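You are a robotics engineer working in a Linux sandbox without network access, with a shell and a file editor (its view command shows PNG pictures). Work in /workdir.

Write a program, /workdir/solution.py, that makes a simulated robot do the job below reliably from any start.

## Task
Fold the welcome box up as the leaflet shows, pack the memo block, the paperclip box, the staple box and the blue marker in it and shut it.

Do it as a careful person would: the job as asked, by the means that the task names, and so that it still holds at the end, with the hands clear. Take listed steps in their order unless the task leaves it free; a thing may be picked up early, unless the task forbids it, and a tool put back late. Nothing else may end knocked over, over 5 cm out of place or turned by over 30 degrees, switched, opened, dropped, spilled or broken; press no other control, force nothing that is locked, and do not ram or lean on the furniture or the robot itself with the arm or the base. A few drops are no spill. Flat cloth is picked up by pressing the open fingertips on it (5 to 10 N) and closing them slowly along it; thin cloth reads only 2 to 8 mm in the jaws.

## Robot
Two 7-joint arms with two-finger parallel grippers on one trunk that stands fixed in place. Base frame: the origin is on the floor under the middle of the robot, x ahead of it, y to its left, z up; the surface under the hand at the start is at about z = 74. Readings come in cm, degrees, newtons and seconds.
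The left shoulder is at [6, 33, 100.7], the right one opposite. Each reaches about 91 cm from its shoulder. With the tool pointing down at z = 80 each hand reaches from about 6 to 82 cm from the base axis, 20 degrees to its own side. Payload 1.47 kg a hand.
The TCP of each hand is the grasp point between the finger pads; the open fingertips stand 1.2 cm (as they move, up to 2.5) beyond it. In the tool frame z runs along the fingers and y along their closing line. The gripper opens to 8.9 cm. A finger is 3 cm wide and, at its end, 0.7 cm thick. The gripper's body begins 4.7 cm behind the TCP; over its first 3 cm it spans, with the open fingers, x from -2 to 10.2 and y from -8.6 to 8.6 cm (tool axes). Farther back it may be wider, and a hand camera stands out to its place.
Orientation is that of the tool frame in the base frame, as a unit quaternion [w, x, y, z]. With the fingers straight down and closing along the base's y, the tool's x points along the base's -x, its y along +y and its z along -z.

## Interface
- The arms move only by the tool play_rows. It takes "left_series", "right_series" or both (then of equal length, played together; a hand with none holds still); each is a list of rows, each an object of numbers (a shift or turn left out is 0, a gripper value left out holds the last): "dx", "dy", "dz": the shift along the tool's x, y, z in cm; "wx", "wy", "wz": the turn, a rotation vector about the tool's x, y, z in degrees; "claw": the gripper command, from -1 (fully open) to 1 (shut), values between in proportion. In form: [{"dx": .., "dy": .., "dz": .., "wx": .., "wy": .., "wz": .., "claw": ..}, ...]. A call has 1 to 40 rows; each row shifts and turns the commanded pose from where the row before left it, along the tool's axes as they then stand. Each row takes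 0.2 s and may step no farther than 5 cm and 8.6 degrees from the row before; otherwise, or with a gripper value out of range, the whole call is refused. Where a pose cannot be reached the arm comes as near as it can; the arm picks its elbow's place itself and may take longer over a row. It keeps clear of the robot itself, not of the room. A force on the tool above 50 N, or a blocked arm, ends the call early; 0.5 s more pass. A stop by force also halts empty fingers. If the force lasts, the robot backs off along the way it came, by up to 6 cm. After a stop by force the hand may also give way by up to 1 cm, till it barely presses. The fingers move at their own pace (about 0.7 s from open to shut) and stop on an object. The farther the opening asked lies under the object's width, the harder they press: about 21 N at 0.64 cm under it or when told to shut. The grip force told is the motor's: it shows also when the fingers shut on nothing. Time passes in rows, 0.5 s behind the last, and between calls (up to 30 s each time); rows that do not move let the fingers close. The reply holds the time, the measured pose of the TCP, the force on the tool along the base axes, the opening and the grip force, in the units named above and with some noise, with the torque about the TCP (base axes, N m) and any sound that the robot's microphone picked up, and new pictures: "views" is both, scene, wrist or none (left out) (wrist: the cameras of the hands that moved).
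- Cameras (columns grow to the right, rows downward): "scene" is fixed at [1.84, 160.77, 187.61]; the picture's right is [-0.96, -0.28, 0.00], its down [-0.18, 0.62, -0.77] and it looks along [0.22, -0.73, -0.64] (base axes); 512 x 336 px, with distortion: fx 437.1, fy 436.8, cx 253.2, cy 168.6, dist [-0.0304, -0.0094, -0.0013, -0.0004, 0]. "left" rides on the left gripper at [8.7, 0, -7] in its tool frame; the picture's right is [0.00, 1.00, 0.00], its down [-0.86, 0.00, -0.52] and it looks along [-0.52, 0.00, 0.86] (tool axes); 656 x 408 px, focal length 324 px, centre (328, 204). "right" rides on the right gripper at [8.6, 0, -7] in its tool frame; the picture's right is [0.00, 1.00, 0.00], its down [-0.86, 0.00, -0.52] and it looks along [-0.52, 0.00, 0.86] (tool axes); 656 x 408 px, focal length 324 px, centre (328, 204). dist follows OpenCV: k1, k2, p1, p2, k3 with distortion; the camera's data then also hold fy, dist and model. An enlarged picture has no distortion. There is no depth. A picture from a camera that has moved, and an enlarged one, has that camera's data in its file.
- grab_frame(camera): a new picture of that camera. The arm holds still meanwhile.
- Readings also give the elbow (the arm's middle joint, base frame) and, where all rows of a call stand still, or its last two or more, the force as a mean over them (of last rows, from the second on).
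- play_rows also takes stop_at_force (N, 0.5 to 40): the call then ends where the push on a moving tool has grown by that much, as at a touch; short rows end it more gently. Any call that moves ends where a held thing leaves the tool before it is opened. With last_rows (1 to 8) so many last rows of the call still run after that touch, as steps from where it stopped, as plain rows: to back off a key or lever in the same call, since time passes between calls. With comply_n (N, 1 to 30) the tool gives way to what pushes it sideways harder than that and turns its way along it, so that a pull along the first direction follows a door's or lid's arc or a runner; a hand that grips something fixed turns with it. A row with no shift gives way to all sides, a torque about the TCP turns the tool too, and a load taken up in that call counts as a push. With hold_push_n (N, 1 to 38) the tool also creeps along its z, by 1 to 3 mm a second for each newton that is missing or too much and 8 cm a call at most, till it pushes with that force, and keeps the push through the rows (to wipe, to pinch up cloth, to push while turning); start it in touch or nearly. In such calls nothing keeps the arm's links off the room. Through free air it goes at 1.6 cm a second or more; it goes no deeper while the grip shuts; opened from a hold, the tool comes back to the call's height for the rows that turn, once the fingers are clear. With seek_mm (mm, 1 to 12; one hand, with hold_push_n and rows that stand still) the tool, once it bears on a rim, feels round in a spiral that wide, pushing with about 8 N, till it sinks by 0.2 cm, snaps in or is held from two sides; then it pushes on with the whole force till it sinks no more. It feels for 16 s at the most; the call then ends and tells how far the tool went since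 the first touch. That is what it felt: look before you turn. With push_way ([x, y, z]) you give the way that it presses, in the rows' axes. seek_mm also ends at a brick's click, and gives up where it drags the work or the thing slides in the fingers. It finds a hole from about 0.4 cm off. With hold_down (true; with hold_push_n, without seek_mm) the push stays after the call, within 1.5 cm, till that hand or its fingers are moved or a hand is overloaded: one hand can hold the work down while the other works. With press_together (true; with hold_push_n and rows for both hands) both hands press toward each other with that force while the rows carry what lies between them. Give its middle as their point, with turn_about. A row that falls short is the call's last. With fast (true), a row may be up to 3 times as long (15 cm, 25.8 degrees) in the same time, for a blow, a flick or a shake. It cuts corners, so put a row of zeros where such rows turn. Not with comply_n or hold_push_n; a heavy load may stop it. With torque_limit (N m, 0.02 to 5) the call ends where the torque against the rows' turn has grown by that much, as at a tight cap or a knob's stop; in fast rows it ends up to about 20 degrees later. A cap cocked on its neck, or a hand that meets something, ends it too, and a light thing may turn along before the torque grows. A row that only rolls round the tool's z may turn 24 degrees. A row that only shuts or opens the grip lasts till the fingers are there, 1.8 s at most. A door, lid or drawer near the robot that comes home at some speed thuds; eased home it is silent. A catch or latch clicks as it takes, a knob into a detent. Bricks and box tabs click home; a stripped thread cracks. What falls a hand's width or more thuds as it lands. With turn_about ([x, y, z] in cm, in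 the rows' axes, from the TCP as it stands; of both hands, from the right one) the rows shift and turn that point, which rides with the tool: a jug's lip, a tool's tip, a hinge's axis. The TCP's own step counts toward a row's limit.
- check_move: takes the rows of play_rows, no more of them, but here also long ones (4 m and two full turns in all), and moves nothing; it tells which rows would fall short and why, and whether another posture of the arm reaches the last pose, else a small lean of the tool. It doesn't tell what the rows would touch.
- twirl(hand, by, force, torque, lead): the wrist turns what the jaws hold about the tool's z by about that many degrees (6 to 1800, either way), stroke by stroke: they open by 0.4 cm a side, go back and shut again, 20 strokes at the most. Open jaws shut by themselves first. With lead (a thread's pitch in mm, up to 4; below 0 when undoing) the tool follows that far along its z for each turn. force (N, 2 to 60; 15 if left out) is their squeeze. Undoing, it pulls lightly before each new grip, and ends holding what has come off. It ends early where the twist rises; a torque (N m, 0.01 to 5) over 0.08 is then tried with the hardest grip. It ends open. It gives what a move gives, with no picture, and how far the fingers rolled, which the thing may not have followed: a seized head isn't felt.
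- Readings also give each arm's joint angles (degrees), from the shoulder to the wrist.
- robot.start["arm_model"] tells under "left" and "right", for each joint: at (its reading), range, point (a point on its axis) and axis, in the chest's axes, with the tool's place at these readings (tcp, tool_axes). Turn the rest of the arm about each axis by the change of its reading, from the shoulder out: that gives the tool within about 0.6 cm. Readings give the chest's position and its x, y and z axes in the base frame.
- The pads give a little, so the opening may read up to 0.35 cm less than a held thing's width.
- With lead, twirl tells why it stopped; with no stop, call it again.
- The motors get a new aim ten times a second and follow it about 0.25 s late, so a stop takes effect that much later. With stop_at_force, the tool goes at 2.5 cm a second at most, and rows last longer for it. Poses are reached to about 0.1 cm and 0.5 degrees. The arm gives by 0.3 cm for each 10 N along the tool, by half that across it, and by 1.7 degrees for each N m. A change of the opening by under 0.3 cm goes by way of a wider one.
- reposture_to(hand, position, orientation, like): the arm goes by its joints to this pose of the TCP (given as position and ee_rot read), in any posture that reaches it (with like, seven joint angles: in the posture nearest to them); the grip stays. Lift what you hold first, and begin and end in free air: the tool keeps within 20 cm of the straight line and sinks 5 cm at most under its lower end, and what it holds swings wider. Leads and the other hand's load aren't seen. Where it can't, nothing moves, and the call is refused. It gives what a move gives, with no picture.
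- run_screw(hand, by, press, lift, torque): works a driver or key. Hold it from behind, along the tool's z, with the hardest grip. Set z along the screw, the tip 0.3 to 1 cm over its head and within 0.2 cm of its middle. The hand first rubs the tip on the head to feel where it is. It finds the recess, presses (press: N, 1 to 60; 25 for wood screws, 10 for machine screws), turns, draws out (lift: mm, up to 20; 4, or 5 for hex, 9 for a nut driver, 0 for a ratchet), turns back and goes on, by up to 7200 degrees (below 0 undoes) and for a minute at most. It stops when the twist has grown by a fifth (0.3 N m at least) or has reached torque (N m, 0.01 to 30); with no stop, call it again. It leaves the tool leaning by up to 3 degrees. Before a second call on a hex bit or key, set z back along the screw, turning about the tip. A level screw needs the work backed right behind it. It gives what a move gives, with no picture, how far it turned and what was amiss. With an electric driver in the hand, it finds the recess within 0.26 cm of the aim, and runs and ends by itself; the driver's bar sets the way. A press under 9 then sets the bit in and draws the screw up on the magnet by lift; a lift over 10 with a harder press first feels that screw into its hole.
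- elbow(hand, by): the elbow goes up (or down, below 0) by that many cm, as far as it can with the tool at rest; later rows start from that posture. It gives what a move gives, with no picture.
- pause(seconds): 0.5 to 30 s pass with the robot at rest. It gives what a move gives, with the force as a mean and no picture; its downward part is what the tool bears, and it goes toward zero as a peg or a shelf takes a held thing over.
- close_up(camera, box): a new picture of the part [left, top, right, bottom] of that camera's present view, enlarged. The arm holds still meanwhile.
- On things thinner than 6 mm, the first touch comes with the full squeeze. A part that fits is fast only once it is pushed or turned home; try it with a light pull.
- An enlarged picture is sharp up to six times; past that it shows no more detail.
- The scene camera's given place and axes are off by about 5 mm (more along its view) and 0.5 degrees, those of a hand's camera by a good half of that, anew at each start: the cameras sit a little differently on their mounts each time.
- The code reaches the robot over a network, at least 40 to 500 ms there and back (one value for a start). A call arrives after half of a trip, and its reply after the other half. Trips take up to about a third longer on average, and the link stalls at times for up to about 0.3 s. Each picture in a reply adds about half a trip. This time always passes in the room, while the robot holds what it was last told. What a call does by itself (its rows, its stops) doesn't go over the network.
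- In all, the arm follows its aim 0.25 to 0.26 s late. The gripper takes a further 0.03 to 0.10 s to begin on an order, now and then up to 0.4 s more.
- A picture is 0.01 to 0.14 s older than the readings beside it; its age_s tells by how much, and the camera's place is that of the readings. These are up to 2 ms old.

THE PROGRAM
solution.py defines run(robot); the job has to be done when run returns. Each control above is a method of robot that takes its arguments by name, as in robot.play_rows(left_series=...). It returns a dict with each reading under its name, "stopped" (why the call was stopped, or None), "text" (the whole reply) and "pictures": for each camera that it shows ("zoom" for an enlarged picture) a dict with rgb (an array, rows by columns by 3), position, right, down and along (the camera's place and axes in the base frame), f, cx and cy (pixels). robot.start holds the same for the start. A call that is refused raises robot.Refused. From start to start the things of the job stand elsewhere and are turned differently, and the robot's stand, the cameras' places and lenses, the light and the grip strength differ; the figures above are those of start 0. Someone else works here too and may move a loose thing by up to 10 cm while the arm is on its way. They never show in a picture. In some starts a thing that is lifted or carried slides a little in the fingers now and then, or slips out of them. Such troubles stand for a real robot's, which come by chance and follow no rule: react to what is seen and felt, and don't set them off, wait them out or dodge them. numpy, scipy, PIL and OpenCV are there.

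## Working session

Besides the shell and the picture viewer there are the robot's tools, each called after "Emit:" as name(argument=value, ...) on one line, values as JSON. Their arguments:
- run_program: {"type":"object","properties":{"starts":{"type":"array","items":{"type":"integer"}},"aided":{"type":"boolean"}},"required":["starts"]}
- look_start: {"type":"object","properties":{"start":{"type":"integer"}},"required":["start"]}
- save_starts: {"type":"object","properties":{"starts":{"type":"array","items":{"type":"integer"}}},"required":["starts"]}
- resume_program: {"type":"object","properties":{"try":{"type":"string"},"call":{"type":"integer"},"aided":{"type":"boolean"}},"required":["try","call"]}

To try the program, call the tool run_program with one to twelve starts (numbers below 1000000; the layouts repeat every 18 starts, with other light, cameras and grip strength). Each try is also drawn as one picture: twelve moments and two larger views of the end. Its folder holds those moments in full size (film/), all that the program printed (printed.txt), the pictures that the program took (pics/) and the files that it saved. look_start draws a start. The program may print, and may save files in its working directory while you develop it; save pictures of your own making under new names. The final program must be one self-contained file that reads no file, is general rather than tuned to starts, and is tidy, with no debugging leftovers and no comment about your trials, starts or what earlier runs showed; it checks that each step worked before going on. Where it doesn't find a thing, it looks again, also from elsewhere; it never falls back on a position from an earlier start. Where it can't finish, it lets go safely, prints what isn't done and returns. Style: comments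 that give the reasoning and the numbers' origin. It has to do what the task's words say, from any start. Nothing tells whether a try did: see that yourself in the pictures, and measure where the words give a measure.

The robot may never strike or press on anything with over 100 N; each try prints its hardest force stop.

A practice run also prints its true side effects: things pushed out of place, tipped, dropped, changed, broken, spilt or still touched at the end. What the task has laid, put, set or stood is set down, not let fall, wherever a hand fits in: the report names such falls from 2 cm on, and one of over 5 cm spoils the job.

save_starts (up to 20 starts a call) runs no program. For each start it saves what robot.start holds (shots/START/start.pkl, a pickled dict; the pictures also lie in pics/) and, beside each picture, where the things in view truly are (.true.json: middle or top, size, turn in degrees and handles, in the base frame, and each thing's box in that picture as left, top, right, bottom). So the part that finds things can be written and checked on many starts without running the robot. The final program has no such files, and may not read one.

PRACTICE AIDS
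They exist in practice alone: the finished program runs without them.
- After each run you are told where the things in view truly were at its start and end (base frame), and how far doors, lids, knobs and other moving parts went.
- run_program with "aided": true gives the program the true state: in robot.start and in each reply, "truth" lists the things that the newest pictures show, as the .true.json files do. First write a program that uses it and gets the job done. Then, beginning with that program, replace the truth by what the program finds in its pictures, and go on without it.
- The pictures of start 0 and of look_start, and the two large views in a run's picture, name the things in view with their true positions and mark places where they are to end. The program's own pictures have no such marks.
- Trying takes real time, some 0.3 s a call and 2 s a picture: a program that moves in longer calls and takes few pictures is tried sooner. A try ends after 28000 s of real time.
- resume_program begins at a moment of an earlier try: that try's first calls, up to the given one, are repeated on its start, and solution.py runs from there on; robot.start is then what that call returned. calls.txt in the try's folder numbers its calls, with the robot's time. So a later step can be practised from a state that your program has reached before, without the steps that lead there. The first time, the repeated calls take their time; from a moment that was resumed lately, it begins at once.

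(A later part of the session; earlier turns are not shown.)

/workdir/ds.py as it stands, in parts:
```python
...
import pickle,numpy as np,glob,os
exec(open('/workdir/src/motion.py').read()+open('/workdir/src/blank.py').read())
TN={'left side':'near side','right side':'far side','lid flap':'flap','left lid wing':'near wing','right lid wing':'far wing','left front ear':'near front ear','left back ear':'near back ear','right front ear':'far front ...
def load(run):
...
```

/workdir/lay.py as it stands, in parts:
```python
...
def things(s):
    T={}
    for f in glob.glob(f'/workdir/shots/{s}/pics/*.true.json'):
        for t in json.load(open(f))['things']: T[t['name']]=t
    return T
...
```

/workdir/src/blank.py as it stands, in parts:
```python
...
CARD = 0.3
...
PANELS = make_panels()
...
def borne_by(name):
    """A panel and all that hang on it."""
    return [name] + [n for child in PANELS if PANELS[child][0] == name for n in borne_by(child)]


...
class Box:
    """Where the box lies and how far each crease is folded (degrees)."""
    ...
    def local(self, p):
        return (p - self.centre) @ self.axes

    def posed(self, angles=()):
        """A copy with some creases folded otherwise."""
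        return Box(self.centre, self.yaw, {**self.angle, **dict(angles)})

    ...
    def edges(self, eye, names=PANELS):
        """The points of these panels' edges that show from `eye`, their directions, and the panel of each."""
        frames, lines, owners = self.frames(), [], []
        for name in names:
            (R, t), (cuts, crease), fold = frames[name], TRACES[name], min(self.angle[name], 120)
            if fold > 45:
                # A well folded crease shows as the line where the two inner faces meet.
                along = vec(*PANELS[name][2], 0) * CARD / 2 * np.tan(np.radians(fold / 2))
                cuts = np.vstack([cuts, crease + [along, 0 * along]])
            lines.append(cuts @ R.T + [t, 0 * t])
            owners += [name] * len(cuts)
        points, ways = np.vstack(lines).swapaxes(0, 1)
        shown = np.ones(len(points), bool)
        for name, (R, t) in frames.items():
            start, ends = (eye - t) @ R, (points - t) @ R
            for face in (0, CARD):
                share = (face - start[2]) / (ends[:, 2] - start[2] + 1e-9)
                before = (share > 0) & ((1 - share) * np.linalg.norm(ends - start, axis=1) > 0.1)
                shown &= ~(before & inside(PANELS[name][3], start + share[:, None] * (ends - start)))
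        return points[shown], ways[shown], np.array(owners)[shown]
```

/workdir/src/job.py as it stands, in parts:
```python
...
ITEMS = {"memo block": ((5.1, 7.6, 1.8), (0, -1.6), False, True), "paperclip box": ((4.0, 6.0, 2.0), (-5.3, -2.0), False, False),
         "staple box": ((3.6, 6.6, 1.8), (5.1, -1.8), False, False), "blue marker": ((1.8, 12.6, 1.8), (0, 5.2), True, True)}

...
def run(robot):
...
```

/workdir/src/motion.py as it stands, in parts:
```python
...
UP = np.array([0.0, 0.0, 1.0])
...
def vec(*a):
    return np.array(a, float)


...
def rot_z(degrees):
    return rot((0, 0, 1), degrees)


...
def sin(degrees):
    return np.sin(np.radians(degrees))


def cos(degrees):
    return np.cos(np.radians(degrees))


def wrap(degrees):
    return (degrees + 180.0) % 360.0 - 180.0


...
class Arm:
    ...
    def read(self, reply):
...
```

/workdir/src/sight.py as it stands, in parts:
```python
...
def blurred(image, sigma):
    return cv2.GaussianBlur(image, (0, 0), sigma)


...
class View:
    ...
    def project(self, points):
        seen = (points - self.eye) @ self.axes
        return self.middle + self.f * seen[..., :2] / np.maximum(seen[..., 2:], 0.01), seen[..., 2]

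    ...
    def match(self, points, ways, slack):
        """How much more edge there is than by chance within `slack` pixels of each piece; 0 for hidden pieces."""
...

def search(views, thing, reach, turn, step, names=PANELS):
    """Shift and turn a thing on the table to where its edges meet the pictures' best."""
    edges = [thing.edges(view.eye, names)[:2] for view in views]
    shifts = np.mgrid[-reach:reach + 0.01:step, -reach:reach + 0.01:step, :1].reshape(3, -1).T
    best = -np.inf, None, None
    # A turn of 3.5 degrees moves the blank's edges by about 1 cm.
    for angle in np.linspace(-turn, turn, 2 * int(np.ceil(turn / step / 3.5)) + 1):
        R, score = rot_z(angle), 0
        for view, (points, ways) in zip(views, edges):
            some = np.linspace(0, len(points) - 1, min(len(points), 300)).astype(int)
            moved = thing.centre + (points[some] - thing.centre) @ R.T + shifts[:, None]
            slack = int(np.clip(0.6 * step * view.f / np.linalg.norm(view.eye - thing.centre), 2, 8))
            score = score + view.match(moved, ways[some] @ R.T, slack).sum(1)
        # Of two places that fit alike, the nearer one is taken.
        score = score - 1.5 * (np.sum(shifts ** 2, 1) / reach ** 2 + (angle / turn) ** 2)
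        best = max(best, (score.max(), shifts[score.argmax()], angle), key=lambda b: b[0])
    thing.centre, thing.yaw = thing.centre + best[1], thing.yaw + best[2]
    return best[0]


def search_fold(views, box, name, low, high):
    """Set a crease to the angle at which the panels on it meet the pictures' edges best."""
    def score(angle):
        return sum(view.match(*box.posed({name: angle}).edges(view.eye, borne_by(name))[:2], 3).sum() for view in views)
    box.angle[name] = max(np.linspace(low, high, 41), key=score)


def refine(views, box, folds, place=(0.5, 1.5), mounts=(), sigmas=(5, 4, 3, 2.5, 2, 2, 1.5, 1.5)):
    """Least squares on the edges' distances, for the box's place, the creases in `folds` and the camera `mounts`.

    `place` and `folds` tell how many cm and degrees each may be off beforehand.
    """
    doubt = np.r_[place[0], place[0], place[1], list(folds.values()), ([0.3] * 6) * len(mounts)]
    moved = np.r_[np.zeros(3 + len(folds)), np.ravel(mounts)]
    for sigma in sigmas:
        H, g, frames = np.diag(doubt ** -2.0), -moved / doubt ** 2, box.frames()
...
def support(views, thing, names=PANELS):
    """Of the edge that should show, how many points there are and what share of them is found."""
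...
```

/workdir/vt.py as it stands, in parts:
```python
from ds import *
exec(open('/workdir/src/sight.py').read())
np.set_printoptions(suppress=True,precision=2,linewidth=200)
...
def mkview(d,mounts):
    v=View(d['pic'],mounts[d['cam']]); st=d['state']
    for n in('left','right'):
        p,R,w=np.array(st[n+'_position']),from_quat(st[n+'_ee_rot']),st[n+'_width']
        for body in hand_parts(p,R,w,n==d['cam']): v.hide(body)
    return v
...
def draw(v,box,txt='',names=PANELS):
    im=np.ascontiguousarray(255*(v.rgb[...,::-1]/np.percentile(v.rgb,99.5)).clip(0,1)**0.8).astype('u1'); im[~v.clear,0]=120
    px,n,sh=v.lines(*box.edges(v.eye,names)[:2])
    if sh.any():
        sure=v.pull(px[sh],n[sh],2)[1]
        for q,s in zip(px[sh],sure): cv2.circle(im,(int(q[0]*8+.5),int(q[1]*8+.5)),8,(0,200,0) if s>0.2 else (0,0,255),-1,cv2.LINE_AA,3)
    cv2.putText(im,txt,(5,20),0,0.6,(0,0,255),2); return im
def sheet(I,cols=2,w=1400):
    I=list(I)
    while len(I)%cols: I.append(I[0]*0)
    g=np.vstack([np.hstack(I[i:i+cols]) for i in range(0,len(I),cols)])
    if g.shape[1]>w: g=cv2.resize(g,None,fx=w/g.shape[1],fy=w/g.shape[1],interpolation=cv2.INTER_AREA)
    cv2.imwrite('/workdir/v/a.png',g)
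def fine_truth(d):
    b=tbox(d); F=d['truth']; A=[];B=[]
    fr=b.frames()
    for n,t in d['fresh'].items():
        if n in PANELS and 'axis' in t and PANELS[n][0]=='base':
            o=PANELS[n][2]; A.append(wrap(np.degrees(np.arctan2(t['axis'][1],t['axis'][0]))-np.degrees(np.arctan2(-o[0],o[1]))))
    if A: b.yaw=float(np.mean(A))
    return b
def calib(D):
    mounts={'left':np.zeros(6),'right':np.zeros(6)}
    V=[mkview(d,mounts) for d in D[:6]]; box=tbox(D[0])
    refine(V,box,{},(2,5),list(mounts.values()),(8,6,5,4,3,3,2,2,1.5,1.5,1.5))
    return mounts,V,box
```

View /workdir/v/a.png

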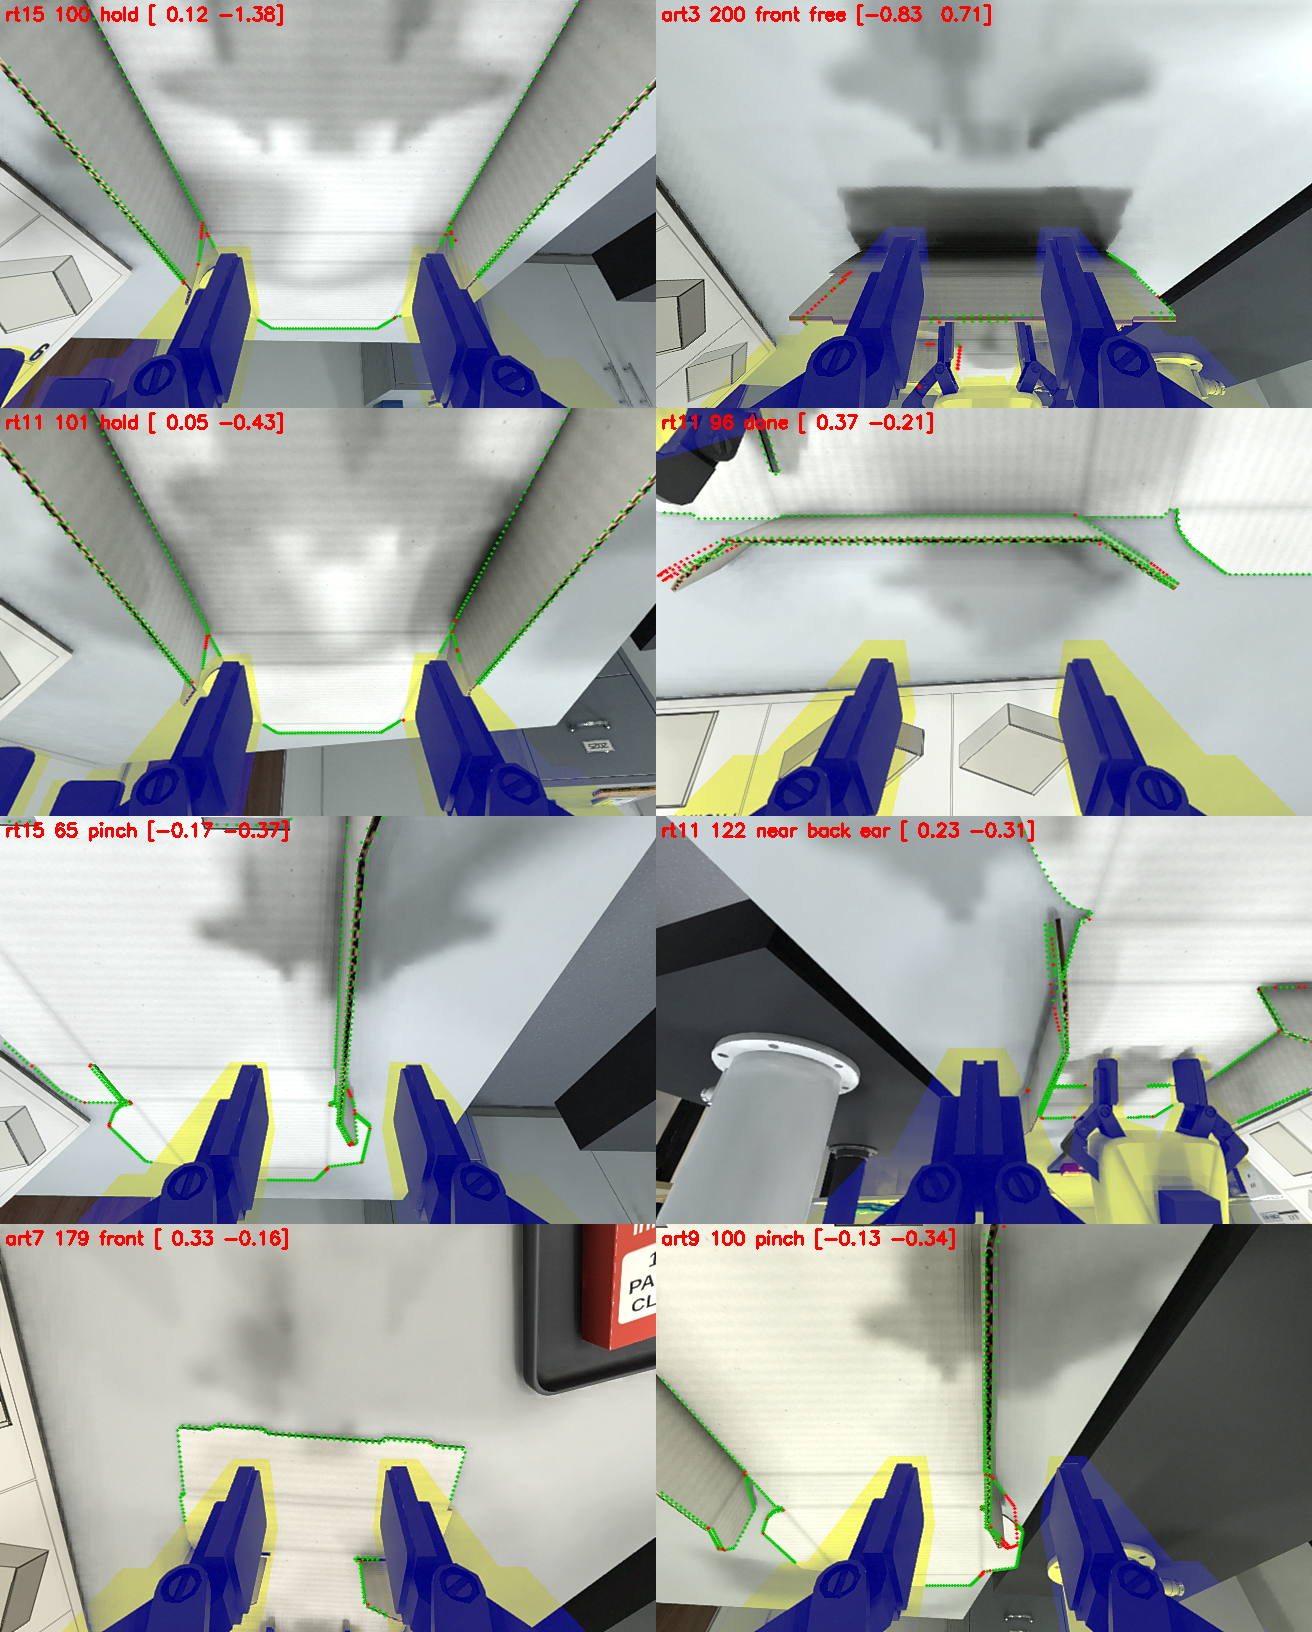

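```bash
cd /workdir && python3 - <<'E'
s=open('src/sight.py').read()
a=s.index("def search(views"); b=s.index("def search_fold")
s=s[:a]+'''def search(views, thing, reach, turn, step, names=PANELS):
    """Shift and turn a thing on the table to where its edges meet the pictures' best."""
    shifts = np.mgrid[-reach:reach + 0.01:step, -reach:reach + 0.01:step, :1].reshape(3, -1).T
    # A turn of 3.5 degrees moves the blank's edges by about 1 cm.
    angles = np.linspace(-turn, turn, 2 * int(np.ceil(turn / step / 3.5)) + 1)
    score = np.zeros((len(angles), len(shifts)))
    for view in views:
        points, ways, _ = thing.edges(view.eye, names)
        slack = int(np.clip(0.6 * step * view.f / np.linalg.norm(view.eye - thing.centre), 2, 8))
        for row, R in zip(score, map(rot_z, angles)):
            row += view.match(thing.centre + (points[::3] - thing.centre) @ R.T + shifts[:, None], ways[::3] @ R.T, slack).sum(1)
    # Of two places that fit about alike, the nearer one is taken.
    score -= (0.06 * abs(score.max()) + 1) * (np.sum(shifts ** 2, 1) / reach ** 2 + (angles[:, None] / turn) ** 2)
    i, j = np.unravel_index(score.argmax(), score.shape)
    thing.centre, thing.yaw = thing.centre + shifts[j], thing.yaw + angles[i]


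'''+s[b:]
open('src/sight.py','w').write(s)
E
cat > vt2.py <<'E'
from vt import *
import sys,collections,multiprocessing as mp
TAGS=sys.argv[1].split(','); KEY=sys.argv[2] if len(sys.argv)>2 else 'pos'
def one(run):
    D=load(run); mounts,V,_=calib(D); rng=np.random.default_rng(1); out=[]
    for i,d in enumerate(D):
        tag=d['tag'].split(' 0.')[0].split(' 1.')[0]
        if tag not in TAGS: continue
        pair=[d]
        if D[i-1]['n']==d['n']-1 and D[i-1]['tag']==d['tag']: continue
        if i+1<len(D) and D[i+1]['n']==d['n']+1 and D[i+1]['tag']==d['tag']: pair.append(D[i+1])
        d=dict(pair[-1],fresh={**pair[0]['fresh'],**pair[-1]['fresh']})
        tb=fine_truth(d)
        if d['truth']['welcome box']['tilt']>0.5: continue
        box=Box(tb.centre+vec(*rng.uniform(-.6,.6,2),0),tb.yaw+rng.uniform(-1.5,1.5),tb.angle)
        folds={}; wide={}
        for n,a in tb.angle.items():
            if 'ear' in n and a<60 and tb.angle[PANELS[n][0]]>45: box.angle[n]=-22; folds[n]=5; wide[n]=(-60,120)
            elif abs(a)>3: box.angle[n]=a+rng.normal()*2; folds[n]=3
        if 20<tb.angle['back wall']<60: folds['lid']=2; box.angle['lid']=-1; box.angle['back wall']=34; wide['back wall']=(20,50)
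        if tag=='wing done': wide['near wing']=wide['far wing']=(-10,150); box.angle['near wing']=box.angle['far wing']=0;folds['near wing']=folds['far wing']=3
        if tag=='flap done': wide['flap']=(-10,130); box.angle['flap']=0; folds['flap']=3
        if tag=='ear done':
            for n in PANELS:
                if 'ear ' in n+' ' and n.endswith('ear'): wide[n]=(-60,120); folds[n]=5
        if tag=='done':
            n='near side' if d['cam']=='right' else 'far side'; wide={n:(0,120),**wide}
        if tag=='front free': wide['front wall']=(0,80)
        if tag=='end': wide['lid']=(50,95); box.angle['lid']=85
        v=[mkview(x,mounts) for x in pair]
        sure=[n for n in PANELS if not any(n in borne_by(w) for w in wide)]
        search(v,box,1.6,4,0.4,sure)
        for n,r in wide.items(): search_fold(v,box,n,*r)
        refine(v,box,folds)
        e=tb.local(box.centre)[:2]
        ea={n:box.angle[n]-tb.angle[n] for n in wide if n in d['fresh']}
        if 'back wall' in ea: ea['sum']=ea['back wall']+box.angle['lid']-tb.angle['lid']
        out.append((tag+' '+pair[0]['cam'][0]+str(len(pair)),run[-7:],d['n'],e,box.yaw-tb.yaw,support(v,box),ea,[draw(x,box,f"{run[-4:]} {d['n']} {tag} {e}") for x in v]))
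    return out
if __name__=='__main__':
    R=sum(mp.Pool(2).map(one,sorted(glob.glob('runs/052*'))),[]); G=collections.defaultdict(list)
    for r in R: G[r[0]].append(r)
    for t,g in G.items():
        E=np.array([[*r[3],r[4]] for r in g]); S=np.array([r[5] for r in g])
        print(f'{t:18s}{len(g):3d} med',np.median(E,0),'max',abs(E).max(0),'n',int(S[:,0].min()),'sup',round(S[:,1].min(),2),round(np.median(S[:,1]),2),' '.join(f"{n}:{np.median(a):.1f}/{abs(a).max():.0f}" for n in [*PANELS,'sum'] for a in [np.array([r[6][n] for r in g if n in r[6]])] if len(a)))
    R.sort(key=lambda r:-np.linalg.norm(r[3]) if KEY=='pos' else -abs(r[6].get(KEY,0)))
    for r in R[:4]: print(r[:3],{k:round(x) for k,x in r[6].items()})
    sheet(sum([r[-1] for r in R[:6]],[])[:6])
E
export OMP_NUM_THREADS=1; time python3 vt2.py "done,ear done,front free,via,back up,far wing,near wing,wing done,flap,flap done,packed,clamped,near,end,pinch,hold"
```

```text
hold l1            18 med [0.03 0.06 0.13] max [0.19 0.33 0.53] n 211 sup 0.8 0.96 near front ear:115.8/119 far front ear:121.7/129
done r1             9 med [-0.1  -0.02  0.13] max [0.23 0.19 0.66] n 322 sup 0.81 0.95 near side:0.9/16 near front ear:0.1/15 near back ear:0.4/9
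pinch r1           25 med [-0.07 -0.1   0.04] max [0.21 0.4  0.49] n 376 sup 0.88 0.94 back wall:-0.2/1 near front ear:6.6/97 near back ear:0.8/18 far front ear:-40.8/45 far back ear:1.8/3 sum:0.5/2
hold r1            37 med [ 0.01 -0.06  0.09] max [0.18 0.71 0.6 ] n 288 sup 0.81 0.92 back wall:-1.4/16 near front ear:-7.2/48 near back ear:25.1/114 far front ear:-36.4/108 far back ear:111.1/138 sum:-0.7/17
done l1             8 med [ 0.03 -0.04  0.02] max [0.37 0.22 0.33] n 322 sup 0.94 0.97 near front ear:-45.5/48 near back ear:-46.1/47 far side:0.4/1 far front ear:-0.1/4 far back ear:0.5/1
ear done l1        16 med [-0.01  0.15  0.14] max [0.19 0.6  0.48] n 359 sup 0.85 0.92 near front ear:0.4/118 near back ear:-23.5/48 far front ear:1.0/130 far back ear:1.1/7
pinch l1            8 med [0.05 0.05 0.19] max [0.22 0.19 0.64] n 398 sup 0.88 0.94 far front ear:0.3/12
ear done r1        16 med [0.02 0.04 0.13] max [0.23 0.32 0.78] n 423 sup 0.82 0.85 near front ear:50.7/112 near back ear:6.5/145 far front ear:1.2/5 far back ear:1.8/147
front free r1       8 med [-0.05 -0.14 -0.01] max [2.38 0.34 1.19] n 86 sup 0.4 0.93 front wall:0.2/33
back up l2          6 med [-0.02  0.18 -0.07] max [0.13 0.48 0.46] n 412 sup 0.88 0.89 back wall:0.9/1 sum:0.4/1
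via l1             23 med [0.04 0.02 0.14] max [0.29 0.36 0.68] n 305 sup 0.89 0.92 back wall:-0.3/1 sum:0.2/1
far wing l2         6 med [0.27 0.36 0.2 ] max [0.43 0.46 1.11] n 352 sup 0.89 0.91 back wall:-0.5/1 sum:0.2/1
wing done l2       12 med [0.02 0.24 0.32] max [0.48 0.57 1.17] n 407 sup 0.74 0.8 back wall:-0.8/1 near wing:26.9/55 far wing:0.0/60 sum:0.3/1
near wing l2        6 med [-0.26  0.3  -0.02] max [0.34 0.47 0.4 ] n 339 sup 0.81 0.87 back wall:-0.7/1 sum:0.2/1
flap l1             6 med [-0.03  0.07 -0.35] max [0.17 0.42 0.68] n 495 sup 0.93 0.95 back wall:-0.7/1 sum:0.1/0
flap done l2        6 med [ 0.01 -0.01  0.  ] max [0.15 0.22 0.47] n 580 sup 0.9 0.92 back wall:-0.4/1 flap:1.1/2 sum:0.2/1
via r1             28 med [-0.07 -0.05  0.12] max [0.46 0.65 1.4 ] n 0 sup 0.0 0.93 back wall:-7.5/19 sum:-7.0/19
packed r1          22 med [ 0.04 -0.07  0.12] max [0.23 0.4  0.56] n 246 sup 0.91 0.95 back wall:1.0/16 sum:1.4/16
clamped l2          5 med [-0.04 -0.03 -0.03] max [0.07 0.14 0.53] n 1010 sup 0.92 0.92 back wall:-0.0/1 sum:0.0/0
near l2             5 med [-0.   -0.1   0.05] max [0.12 0.13 0.22] n 326 sup 0.91 0.93 back wall:-1.1/1 sum:-0.3/0
end l2              5 med [0.03 0.17 0.07] max [0.2  0.27 1.15] n 311 sup 0.75 0.86 lid:-4.5/16
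('front free r1', '_start0', 201) {'front wall': -33}
('wing done l2', '_start7', 315) {'back wall': 0, 'far wing': -25, 'sum': 1}
('via r1', '_start7', 381) {'back wall': -12, 'sum': -12}
('hold r1', 'start15', 100) {'near front ear': -44, 'near back ear': 2, 'far front ear': -36, 'far back ear': 1}
real	1m38.945s
user	2m46.077s
sys	0m3.198s
```

View /workdir/v/a.png

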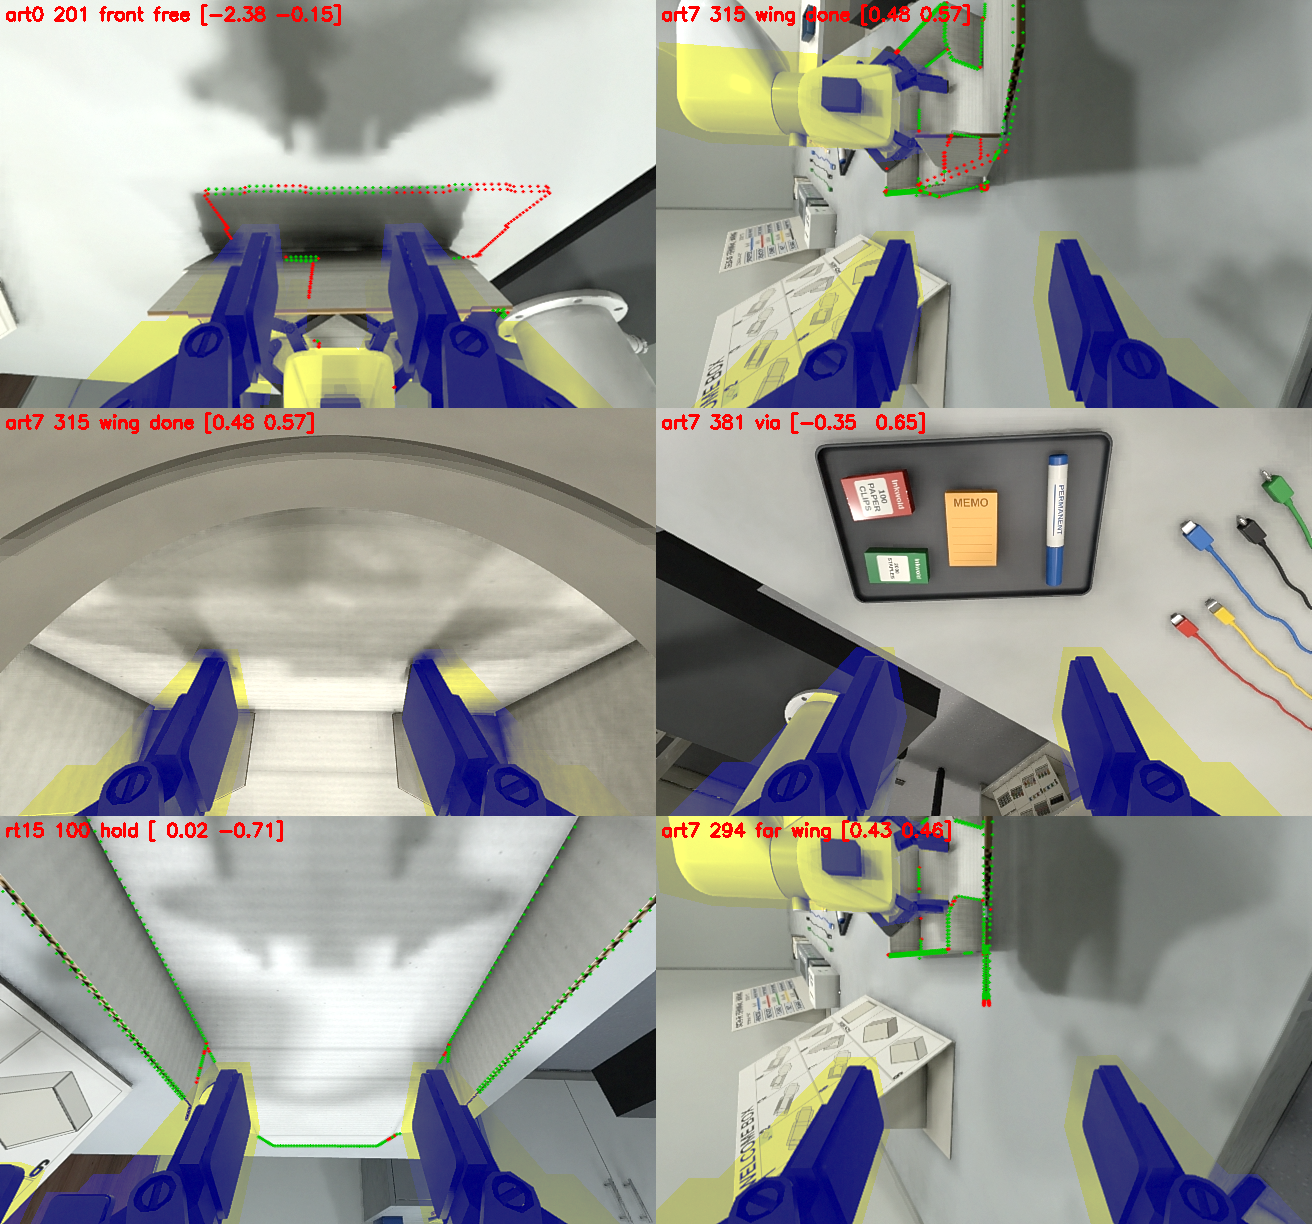

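```bash
cd /workdir && python3 - <<'E'
s=open('src/sight.py').read()
a=s.index("def search_fold"); b=s.index("def refine")
s=s[:a]+'''def search_fold(views, box, name, low, high, names):
    """Set a crease to the angle at which these panels meet the pictures' edges best."""
    def score(angle):
        matches = np.concatenate([view.match(*box.posed({name: angle}).edges(view.eye, names)[:2], 3) for view in views])
        return matches.sum() / np.sqrt(np.count_nonzero(matches) + 30) - abs(angle - box.angle[name]) / 300
    box.angle[name] = max(np.linspace(low, high, 41), key=score)


'''+s[b:]
open('src/sight.py','w').write(s)
s=open('vt2.py').read()
a=s.index("        for n,a in tb.angle.items():"); b=s.index("        v=[mkview")
s=s[:a]+'''        for n,a in tb.angle.items():
            if abs(a)>3: box.angle[n]=a+rng.normal()*2; folds[n]=3
        if 20<tb.angle['back wall']<60:
            folds['lid']=2; box.angle['lid']=-1; box.angle['back wall']=34
            if d['cam']=='left' or len(pair)>1: wide['back wall']=(20,50)
        if tag=='via':
            if d['cam']=='right': continue
            for n,r in (('near wing',(-10,150)),('far wing',(-10,150)),('flap',(-10,130))): wide[n]=r; box.angle[n]=40; folds[n]=3
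        if tag=='flap done': wide['flap']=(-10,130); box.angle['flap']=40; folds['flap']=3
        if tag=='ear done' or tag.endswith(' ear'):
            n=tag if tag!='ear done' else D[i-1]['tag']; wide[n]=(-60,120); folds[n]=5; box.angle[n]=30
        if tag=='done':
            n='near side' if d['cam']=='right' else 'far side'; wide={n:(0,120)}; box.angle[n]=50
            for m in borne_by(n)[1:]: wide[m]=(-60,20); folds[m]=5; box.angle[m]=-22
        if tag=='end': wide['lid']=(50,95); box.angle['lid']=70
'''+s[b:]
s=s.replace("for n,r in wide.items(): search_fold(v,box,n,*r)","for n,r in wide.items(): search_fold(v,box,n,*r,[m for m in borne_by(n) if m==n or m not in wide])")
open('vt2.py','w').write(s)
E
export OMP_NUM_THREADS=1; time python3 vt2.py "done,ear done,far back ear,near back ear,far front ear,near front ear,via,flap done,end" lid; grep -h -E " front |front free" runs/052*/out.txt | grep -v " ear " | sed -E 's/.*(FW=[0-9]+).*(box[^ ]* [^ ]* [^ ]*).*/\1 \2/; s/.*front .*(box[^ ]* [^ ]* [^ ]*).*/\1/' | paste - -
```

```text
done r1             9 med [-0.06 -0.06  0.22] max [0.23 0.19 0.47] n 314 sup 0.95 0.96 near side:0.4/2 near front ear:-0.2/0 near back ear:0.3/1
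done l1             8 med [ 0.04 -0.05  0.1 ] max [0.38 0.22 0.35] n 321 sup 0.95 0.97 far side:0.7/1 far front ear:0.2/1 far back ear:0.3/0
far back ear l1     8 med [ 0.05  0.01 -0.16] max [0.15 0.3  0.27] n 291 sup 0.96 0.96 far back ear:0.8/1
ear done l1        16 med [ 0.02  0.12 -0.07] max [0.27 0.5  0.5 ] n 346 sup 0.91 0.93 near back ear:-0.1/1 far back ear:2.7/7
near back ear l1    8 med [0.08 0.01 0.22] max [0.21 0.42 0.31] n 203 sup 0.93 0.97 near back ear:0.4/1
far front ear r1    8 med [ 0.14 -0.12  0.01] max [0.19 0.3  0.43] n 331 sup 0.94 0.96 far front ear:0.2/1
ear done r1        16 med [ 0.05 -0.09  0.08] max [0.21 0.21 0.67] n 410 sup 0.87 0.89 near front ear:1.4/2 far front ear:2.4/5
near front ear r1   8 med [ 0.03 -0.03 -0.41] max [0.23 0.31 0.84] n 357 sup 0.87 0.94 near front ear:0.6/2
via l1             23 med [0.05 0.04 0.08] max [0.31 0.34 1.63] n 334 sup 0.65 0.75 back wall:11.3/16 flap:1.0/98 near wing:97.3/137 far wing:-9.3/141 sum:12.0/17
flap done l2        6 med [0.06 0.   0.31] max [0.14 0.09 0.69] n 587 sup 0.88 0.93 back wall:-0.4/0 flap:1.4/3 sum:0.0/0
end l2              5 med [ 0.04 -0.06  0.24] max [0.09 0.2  0.43] n 276 sup 0.78 0.85 lid:-4.7/19
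('end l2', 'start16', 573) {'lid': -19}
('end l2', 'start12', 569) {'lid': -6}
('end l2', 'start11', 555) {'lid': -5}
('end l2', '_start3', 551) {'lid': -4}
box[31.3, 36.2, 74.1],20.0,0	FW=46 box[30.8, 38.0, 74.1],21.0,0
box[44.4, 33.1, 74.1],-17.0,0	FW=43 box[44.4, 33.1, 74.1],-17.0,0
box[49.0, 24.5, 74.1],-6.0,0	FW=49 box[49.0, 24.5, 74.1],-6.0,0
box[53.2, 25.9, 74.1],-7.0,0	FW=49 box[53.2, 25.9, 74.1],-7.0,0
box[47.2, 31.7, 74.1],-4.0,0	FW=49 box[47.2, 31.7, 74.1],-4.0,0
box[34.5, 19.0, 74.1],13.0,0	FW=50 box[34.5, 19.1, 74.1],13.0,0
box[44.6, 10.1, 74.1],18.0,0	FW=50 box[44.6, 10.1, 74.1],18.0,0
box[35.0, 22.0, 74.1],16.0,0	FW=50 box[35.0, 22.0, 74.1],16.0,0
real	0m32.723s
user	0m57.811s
sys	0m1.521s
```

View /workdir/v/a.png

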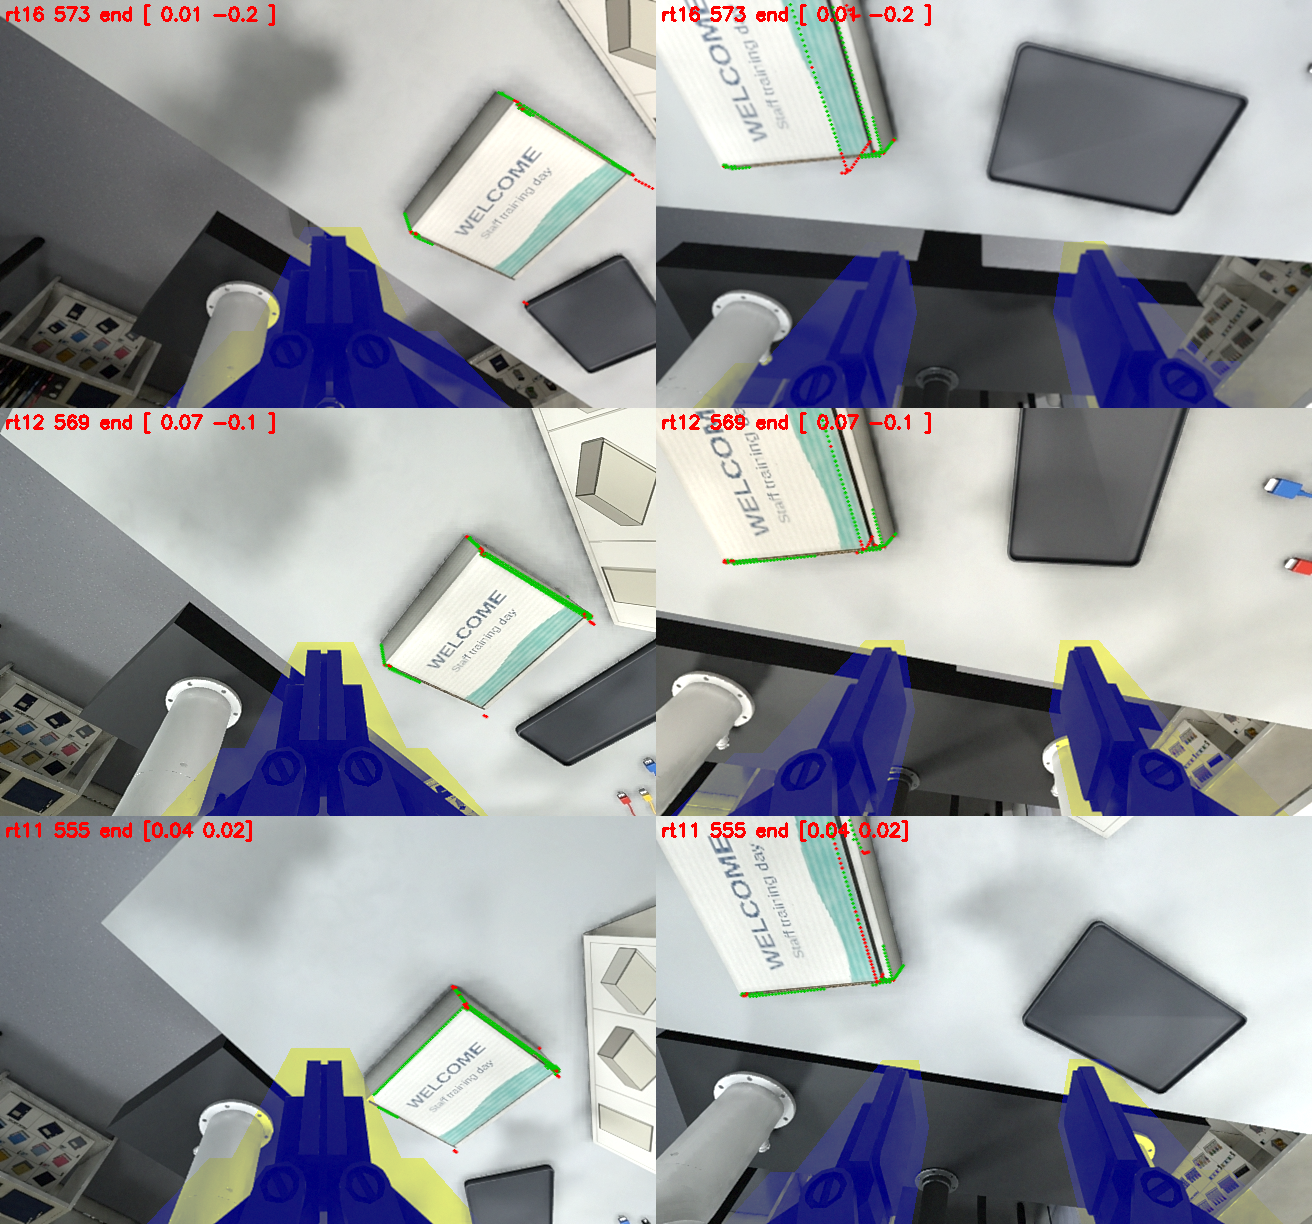

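```bash
cd /workdir && grep -E "box\[|meant" runs/052_start7/out.txt | tail -22 | sed -E 's/^([0-9]+ [a-z ]+).*(box\[[^]]*\],[-0-9.]*,[0-9]*)/\1 \2/' | cut -c1-130; python3 - <<'E'
import re,glob
for f in sorted(glob.glob('/workdir/runs/052*/out.txt')):
    prev=None
    for l in open(f):
        m=re.search(r'box\[([-\d.]+), ([-\d.]+), [\d.]+\],([-\d.]+)',l)
        if m:
            c=[float(x) for x in m.groups()]
            if prev and 'carried' not in l and (abs(c[0]-prev[0])+abs(c[1]-prev[1])>0.9 or abs(c[2]-prev[2])>1.5): print(f[-15:-8],l[:18],prev,c)
            prev=c
E
```

```text
267 back up  box[41.3, 21.2, 74.1],9.0,0 l [-0.21 26.18 27.69] F[ 0. -0. -1.] r [-0.1   1.7   2.64] F[-4. -7. 28.]
273 pinch  box[41.2, 21.3, 74.1],9.0,0 r [-9.63 -2.36 11.05] F[-0.  0.  1.]
  meant [41.61 19.22 74.  ] 14.0
278 carried  box[41.7, 19.3, 74.1],14.0,0 r [-9.63 -2.22  4.66] F[-0. -0.  0.]
282 hold  box[41.7, 19.3, 74.1],14.0,0 r [ 0.06  1.54 11.14] F[1. 1. 1.]
294 far wing  box[41.8, 19.5, 74.1],14.0,0 l [16.92 32.71 17.31] F[ 1. -0. -0.] r [-0.16  1.28  2.62] F[-1.  1. 28.]
304 let go  box[41.8, 19.4, 74.1],14.0,0 l [11.44 26.47 19.96] F[-0.  1. -1.] r [-0.16  1.35  2.63] F[-2.  0. 30.]
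309 swept  box[41.8, 19.5, 74.1],15.0,0 l [ 9.51 25.22 12.58] F[3. 2. 1.] r [-0.23  1.31  2.62] F[-3.  1. 30.]
315 wing done  box[41.8, 19.5, 74.1],14.0,0 l [15.8  30.47 15.41] F[-1.  0. -1.] r [-0.23  1.3   2.62] F[-4. -0. 31.]
325 near wing  box[41.8, 19.5, 74.1],14.0,0 l [-17.    33.91  16.45] F[0. 1. 0.] r [-0.23  1.28  2.61] F[ 1.  2. 27.]
335 let go  box[41.9, 19.5, 74.1],14.0,0 l [-11.63  27.4   19.25] F[-0.  0.  1.] r [-0.25  1.27  2.59] F[-1.  1. 29.]
340 swept  box[42.0, 19.5, 74.1],13.0,0 l [-9.62 25.81 11.81] F[-5.  1.  0.] r [-0.27  1.29  2.61] F[-0.  1. 28.]
346 wing done  box[42.0, 19.5, 74.1],13.0,0 l [-16.47  30.96  14.43] F[-0. -0. -0.] r [-0.26  1.27  2.59] F[ 0. -0. 30.]
351 hold  box[41.7, 19.1, 74.1],13.0,0 r [ 0.32 -9.71 11.06] F[ 1. -1.  0.]
361 flap  box[41.7, 19.1, 74.1],13.0,0 l [ 0.08 38.75 18.5 ] F[ 0.  0. -1.]
367 twisted  box[41.7, 19.2, 74.1],13.0,0 l [-0.04 24.23 13.35] F[-1.  1.  1.] r [  0.65 -10.23   6.92] F[-1. -2. 21.]
374 flap done  box[41.7, 19.3, 74.1],13.0,0 l [-0.07 25.25 21.78] F[ 0. -0.  0.] r [  0.64 -10.31   6.87] F[-0. -1. 20.]
383 memo block flap box[41.7, 19.3, 74.1],13.0,0 r [ -9.22 -51.38  11.04] F[-0.  0.  1.]
392 packed  box[40.4, 28.9, 74.1],15.0,0 r [ -1.3  -11.16  12.72] F[-1.  0.  0.]
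398 paperclip box flap box[40.4, 28.9, 74.1],15.0,0 r [-12.75 -50.71  10.84] F[-1. -0.  1.]
407 packed  box[40.4, 28.9, 74.1],15.0,0 r [-5.28 -2.24 12.68] F[-1. -0.  0.]
413 staple box flap box[40.4, 28.9, 74.1],15.0,0 r [-19.4  -54.3   10.65] F[-0. -1. -0.]
_start0 201 front free IW= [31.3, 36.2, 20.0] [30.8, 38.0, 21.0]
start12 273 pinch NS=90 WT [49.5, 25.0, 3.0] [49.1, 24.4, 3.0]
start16 276 pinch NS=90 NF [47.6, 25.6, 4.0] [47.1, 25.2, 4.0]
start16 483 clamped WT=90  [48.8, 18.1, 11.0] [49.2, 18.6, 12.0]
_start7 392 packed WT=89 F [41.7, 19.3, 13.0] [40.4, 28.9, 15.0]
```

```bash
cd /workdir && python3 - <<'E'
s=open('src/blank.py').read()
s=s.replace('''                # A well folded crease shows as the line where the two inner faces meet.
                along = vec(*PANELS[name][2], 0) * CARD / 2 * np.tan(np.radians(fold / 2))
                cuts = np.vstack([cuts, crease + [along, 0 * along]])
''','''                # A well folded crease shows where the inner faces meet, and as a rounded ridge outside.
                along = vec(*PANELS[name][2], 0) * CARD / 2 * np.tan(np.radians(fold / 2))
                cuts = np.vstack([cuts, crease + [along, 0 * UP], crease - [0.7 * along + CARD * UP, 0 * UP]])
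''')
open('src/blank.py','w').write(s)
E
cat > src/things.py <<'E'


# ---------------------------------------------------------------- the things to pack

class Item:
    """A thing lying flat, its long side along `yaw`. `patches` are the stretches of its length that bear its hue."""

    def __init__(self, name, size, hue, patches, spot, across):
        self.name, (self.length, self.breadth, self.height), self.hue, self.patches = name, size, hue, patches
        self.spot, self.across = spot, across
        self.span = self.breadth if across else self.length
        self.centre, self.yaw = None, 0.0

    def colour(self, view):
        """How much each pixel looks like this thing, from 0 to 1."""
        hue, saturation, value = cv2.split(cv2.cvtColor(blurred(view.rgb, 1) / 255, cv2.COLOR_RGB2HSV))
        return np.float32(np.clip((22 - abs(wrap(hue - self.hue))) / 6, 0, 1) * np.clip((saturation - 0.22) / 0.15, 0, 1)
                          * (value > 0.08) * view.clear)

    def pattern(self, yaw, x, y):
        """Weights for the colour around the middle: for it on the thing, against it next to the thing."""
        along, across = x * cos(yaw) + y * sin(yaw), abs(y * cos(yaw) - x * sin(yaw))
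        out = np.min([np.maximum(np.maximum(low - along, along - high), across - self.breadth / 2) for low, high in self.patches], 0)
        # White labels cover the middle of the boxes, so the border counts most.
        on, off = (out < 0) * np.where(out > -0.7, 1, 0.2), (out > 0.3) & (out < 1.8)
        return np.float32(on / on.sum() - off / off.sum())

    def find(self, view, near, reach):
        """Look within `reach` of a point on the table; tells whether the thing is there.

        The picture is laid flat at half the thing's height, where its top and sides stand out alike on both ends.
        """
        cell = 0.25
        y, x = np.mgrid[-reach - 8:reach + 8:cell, -reach - 8:reach + 8:cell]
        pixels = np.float32(view.project(near + np.dstack([x, y, 0 * x + CARD + self.height / 2]))[0])
        flat = cv2.remap(self.colour(view), pixels, None, cv2.INTER_LINEAR)
        yaws, around = np.arange(0, 180 * len(self.patches), 4), np.mgrid[-9:9.1:cell, -9:9.1:cell]
        score = np.array([cv2.filter2D(flat, -1, self.pattern(yaw, around[1], around[0])) for yaw in yaws]) * (np.hypot(x, y) < reach)
        k, i, j = np.unravel_index(score.argmax(), score.shape)
        self.score = score.max()
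        if score.max() < 0.4:
            return False
        self.centre, self.yaw = near + vec(x[i, j], y[i, j], 0), yaws[k]
        search([view], self, 0.6, 5, 0.1)
        return True

    def edges(self, eye, names=None):
        """The outline of the top; for the round marker, of the cut through its axis."""
        z = CARD + self.height / len(self.patches)
        lines = [[(t * self.length / 2, s * self.breadth / 2, z), (1, 0, 0)] for s in (-1, 1) for t in np.linspace(-0.95, 0.95, 40)]
        lines += [[(s * self.length / 2, t * self.breadth / 2, z), (0, 1, 0)] for s in (-1, 1) for t in np.linspace(-0.9, 0.9, 25)]
        points, ways = (np.array(lines) @ rot_z(self.yaw).T).swapaxes(0, 1)
        return self.centre + points, ways, None


def packing_list():
    """Sizes and hues as measured in the pictures, and each thing's place (u, v, turn) in the box.

    The places keep 2 cm from the walls where the wings and the flap come down, and leave room for the fingers.
    """
    return [Item("memo block", (7.6, 5.1, 1.8), 33, [(-3.8, 3.8)], (0, -1.6, 90), True),
            Item("paperclip box", (6.0, 4.0, 2.0), 0, [(-3.0, 3.0)], (-5.3, -2.0, 90), False),
            Item("staple box", (6.6, 3.6, 1.8), 143, [(-3.3, 3.3)], (5.1, -1.8, 90), False),
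            Item("blue marker", (12.6, 1.8, 1.8), 218, [(-6.7, -5.8), (2.4, 7.0)], (0, 5.2, 0), True)]
E
cat > vt3.py <<'E'
from vt import *
import sys,collections,multiprocessing as mp
exec(open('/workdir/src/things.py').read())
def one(run):
    D=load(run); mounts,V,_=calib(D); out=[]
    for i,d in enumerate(D):
        it0=d['tag'] in('memo block','paperclip box','staple box','blue marker')
        if not(d['tag'] in('survey','packed') or it0 or d['tag']=='via' and d['cam']=='right' and D[i+1]['tag']!='hold'): continue
        v=mkview(d,mounts); im=np.ascontiguousarray(v.rgb[...,::-1]).astype('u1')
        for it in packing_list():
            t=d['fresh'].get(it.name)
            ok=it.find(v,vec(45,-5,74),45)
            tt=d['truth'].get(it.name)
            e=dy=None
            if ok:
                for q in v.project(it.edges(0)[0])[0]: cv2.circle(im,(int(q[0]+.5),int(q[1]+.5)),1,(0,255,255),-1)
                if tt:
                    dy=(it.yaw-tt['yaw'])%180-90; e=rot_z(tt['yaw']+90).T@(it.centre-vec(*tt['centre'][:2],74))
            hs=None
            if t:
                c=it.colour(v)>0.9; H=cv2.cvtColor(v.rgb/255,cv2.COLOR_RGB2HSV); q=v.project(vec(*t['centre']))[0]
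                yy,xx=np.mgrid[:408,:656]; c&=np.hypot(xx-q[0],yy-q[1])<(6*v.f/np.linalg.norm(v.eye-t['centre']))
                if c.any(): hs=(np.median(wrap(H[c][:,0]-it.hue)),np.median(H[c][:,1]))
            out.append(dict(run=run[-4:],n=d['n'],kind='own' if d['tag']==it.name else 'other' if it0 else d['tag'],name=it.name,vis=bool(t),ok=ok,score=it.score,e=e,dy=dy,im=im,hs=hs))
    return out
if __name__=='__main__':
    R=sum(mp.Pool(2).map(one,sorted(glob.glob('runs/052*'))),[]); pickle.dump(R,open('ds/items.pkl','wb'))
    for name in [i.name for i in packing_list()]:
      hs=np.array([r['hs'] for r in R if r['name']==name and r['hs']]); print(name,'hue',np.percentile(hs[:,0],(0,50,100)),'sat',np.percentile(hs[:,1],(0,50,100)),'unseen max',max(r['score'] for r in R if r['name']==name and not r['vis']))
      for kind in('survey','via','own','packed'):
        g=[r for r in R if r['name']==name and r['kind']==kind and r['vis']]; E=np.array([[*r['e'][:2],r['dy']] for r in g if r['e'] is not None])
        print(f'  {kind:7s}',len(g),sum(r['ok'] for r in g),'score',np.percentile([r['score'] for r in g],(0,20,50)),'med',np.median(E,0),'max',abs(E).max(0))
    B=sorted([r for r in R if r['e'] is not None],key=lambda r:-np.linalg.norm(r['e']))[:6]; print([(r['run'],r['n'],r['name'],round(r['score'],2)) for r in B]); sheet([r['im'] for r in B])
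E
export OMP_NUM_THREADS=1; time python3 vt3.py
```

```text
memo block hue [-1.57 -0.2   1.92] sat [0.53 0.64 0.75] unseen max 0.12711301
  survey  20 17 score [0.   0.66 0.72] med [0.   0.08 0.33] max [ 1.68  1.56 87.67]
  via     21 17 score [0.   0.57 0.94] med [-0.08 -0.04  0.  ] max [2.65 0.36 2.  ]
  own     6 6 score [0.94 0.95 0.95] med [-0.05  0.06  0.  ] max [0.12 0.21 1.33]
  packed  22 20 score [0.07 0.89 0.94] med [0.04 0.01 0.  ] max [0.22 0.11 1.67]
paperclip box hue [0.   4.37 7.81] sat [0.45 0.67 0.83] unseen max 3.9324692e-05
  survey  20 17 score [0.   0.54 0.66] med [-0.19  0.1   0.33] max [ 2.73  0.96 89.  ]
  via     22 18 score [0.   0.42 0.59] med [-0.05 -0.08  0.67] max [1.79 0.2  8.33]
  own     6 6 score [0.51 0.57 0.61] med [-0.02 -0.06  0.67] max [0.2  0.11 4.  ]
  packed  20 16 score [0.   0.35 0.55] med [ 0.06  0.08 -0.17] max [0.22 0.17 4.33]
staple box hue [-15.17  -5.57  -0.61] sat [0.37 0.51 0.63] unseen max 3.035383e-17
  survey  20 13 score [0.   0.2  0.43] med [-0.07 -0.1   1.  ] max [ 3.12  0.9  87.33]
  via     23 18 score [0.   0.39 0.53] med [0.  0.  0.5] max [0.22 0.41 2.67]
  own     6 5 score [0.4  0.44 0.51] med [-0.03 -0.01 -0.67] max [0.1  0.04 1.33]
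  packed  20 6 score [0.   0.   0.25] med [0.05 0.02 0.  ] max [0.22 0.24 2.  ]
blue marker hue [-0.76  1.23  6.29] sat [0.54 0.72 0.88] unseen max 0.03230149
  survey  20 14 score [0.   0.21 0.77] med [ 0.75 -0.01  0.  ] max [ 9.31  0.93 10.67]
  via     23 23 score [0.79 0.83 0.94] med [ 0.85 -0.    0.  ] max [9.15 0.56 4.67]
  own     5 5 score [0.91 0.91 0.94] med [ 0.79 -0.    0.  ] max [0.86 0.21 1.33]
  packed  19 6 score [0. 0. 0.] med [ 0.72  0.02 -0.5 ] max [ 9.12  0.61 10.  ]
[('rt16', 445, 'blue marker', np.float32(0.68)), ('art7', 413, 'blue marker', np.float32(0.76)), ('rt12', 441, 'blue marker', np.float32(0.73)), ('art8', 6, 'blue marker', np.float32(0.72)), ('rt15', 441, 'blue marker', np.float32(0.77)), ('rt15', 439, 'blue marker', np.float32(0.79))]
real	2m34.562s
user	4m9.120s
sys	0m10.754s
```

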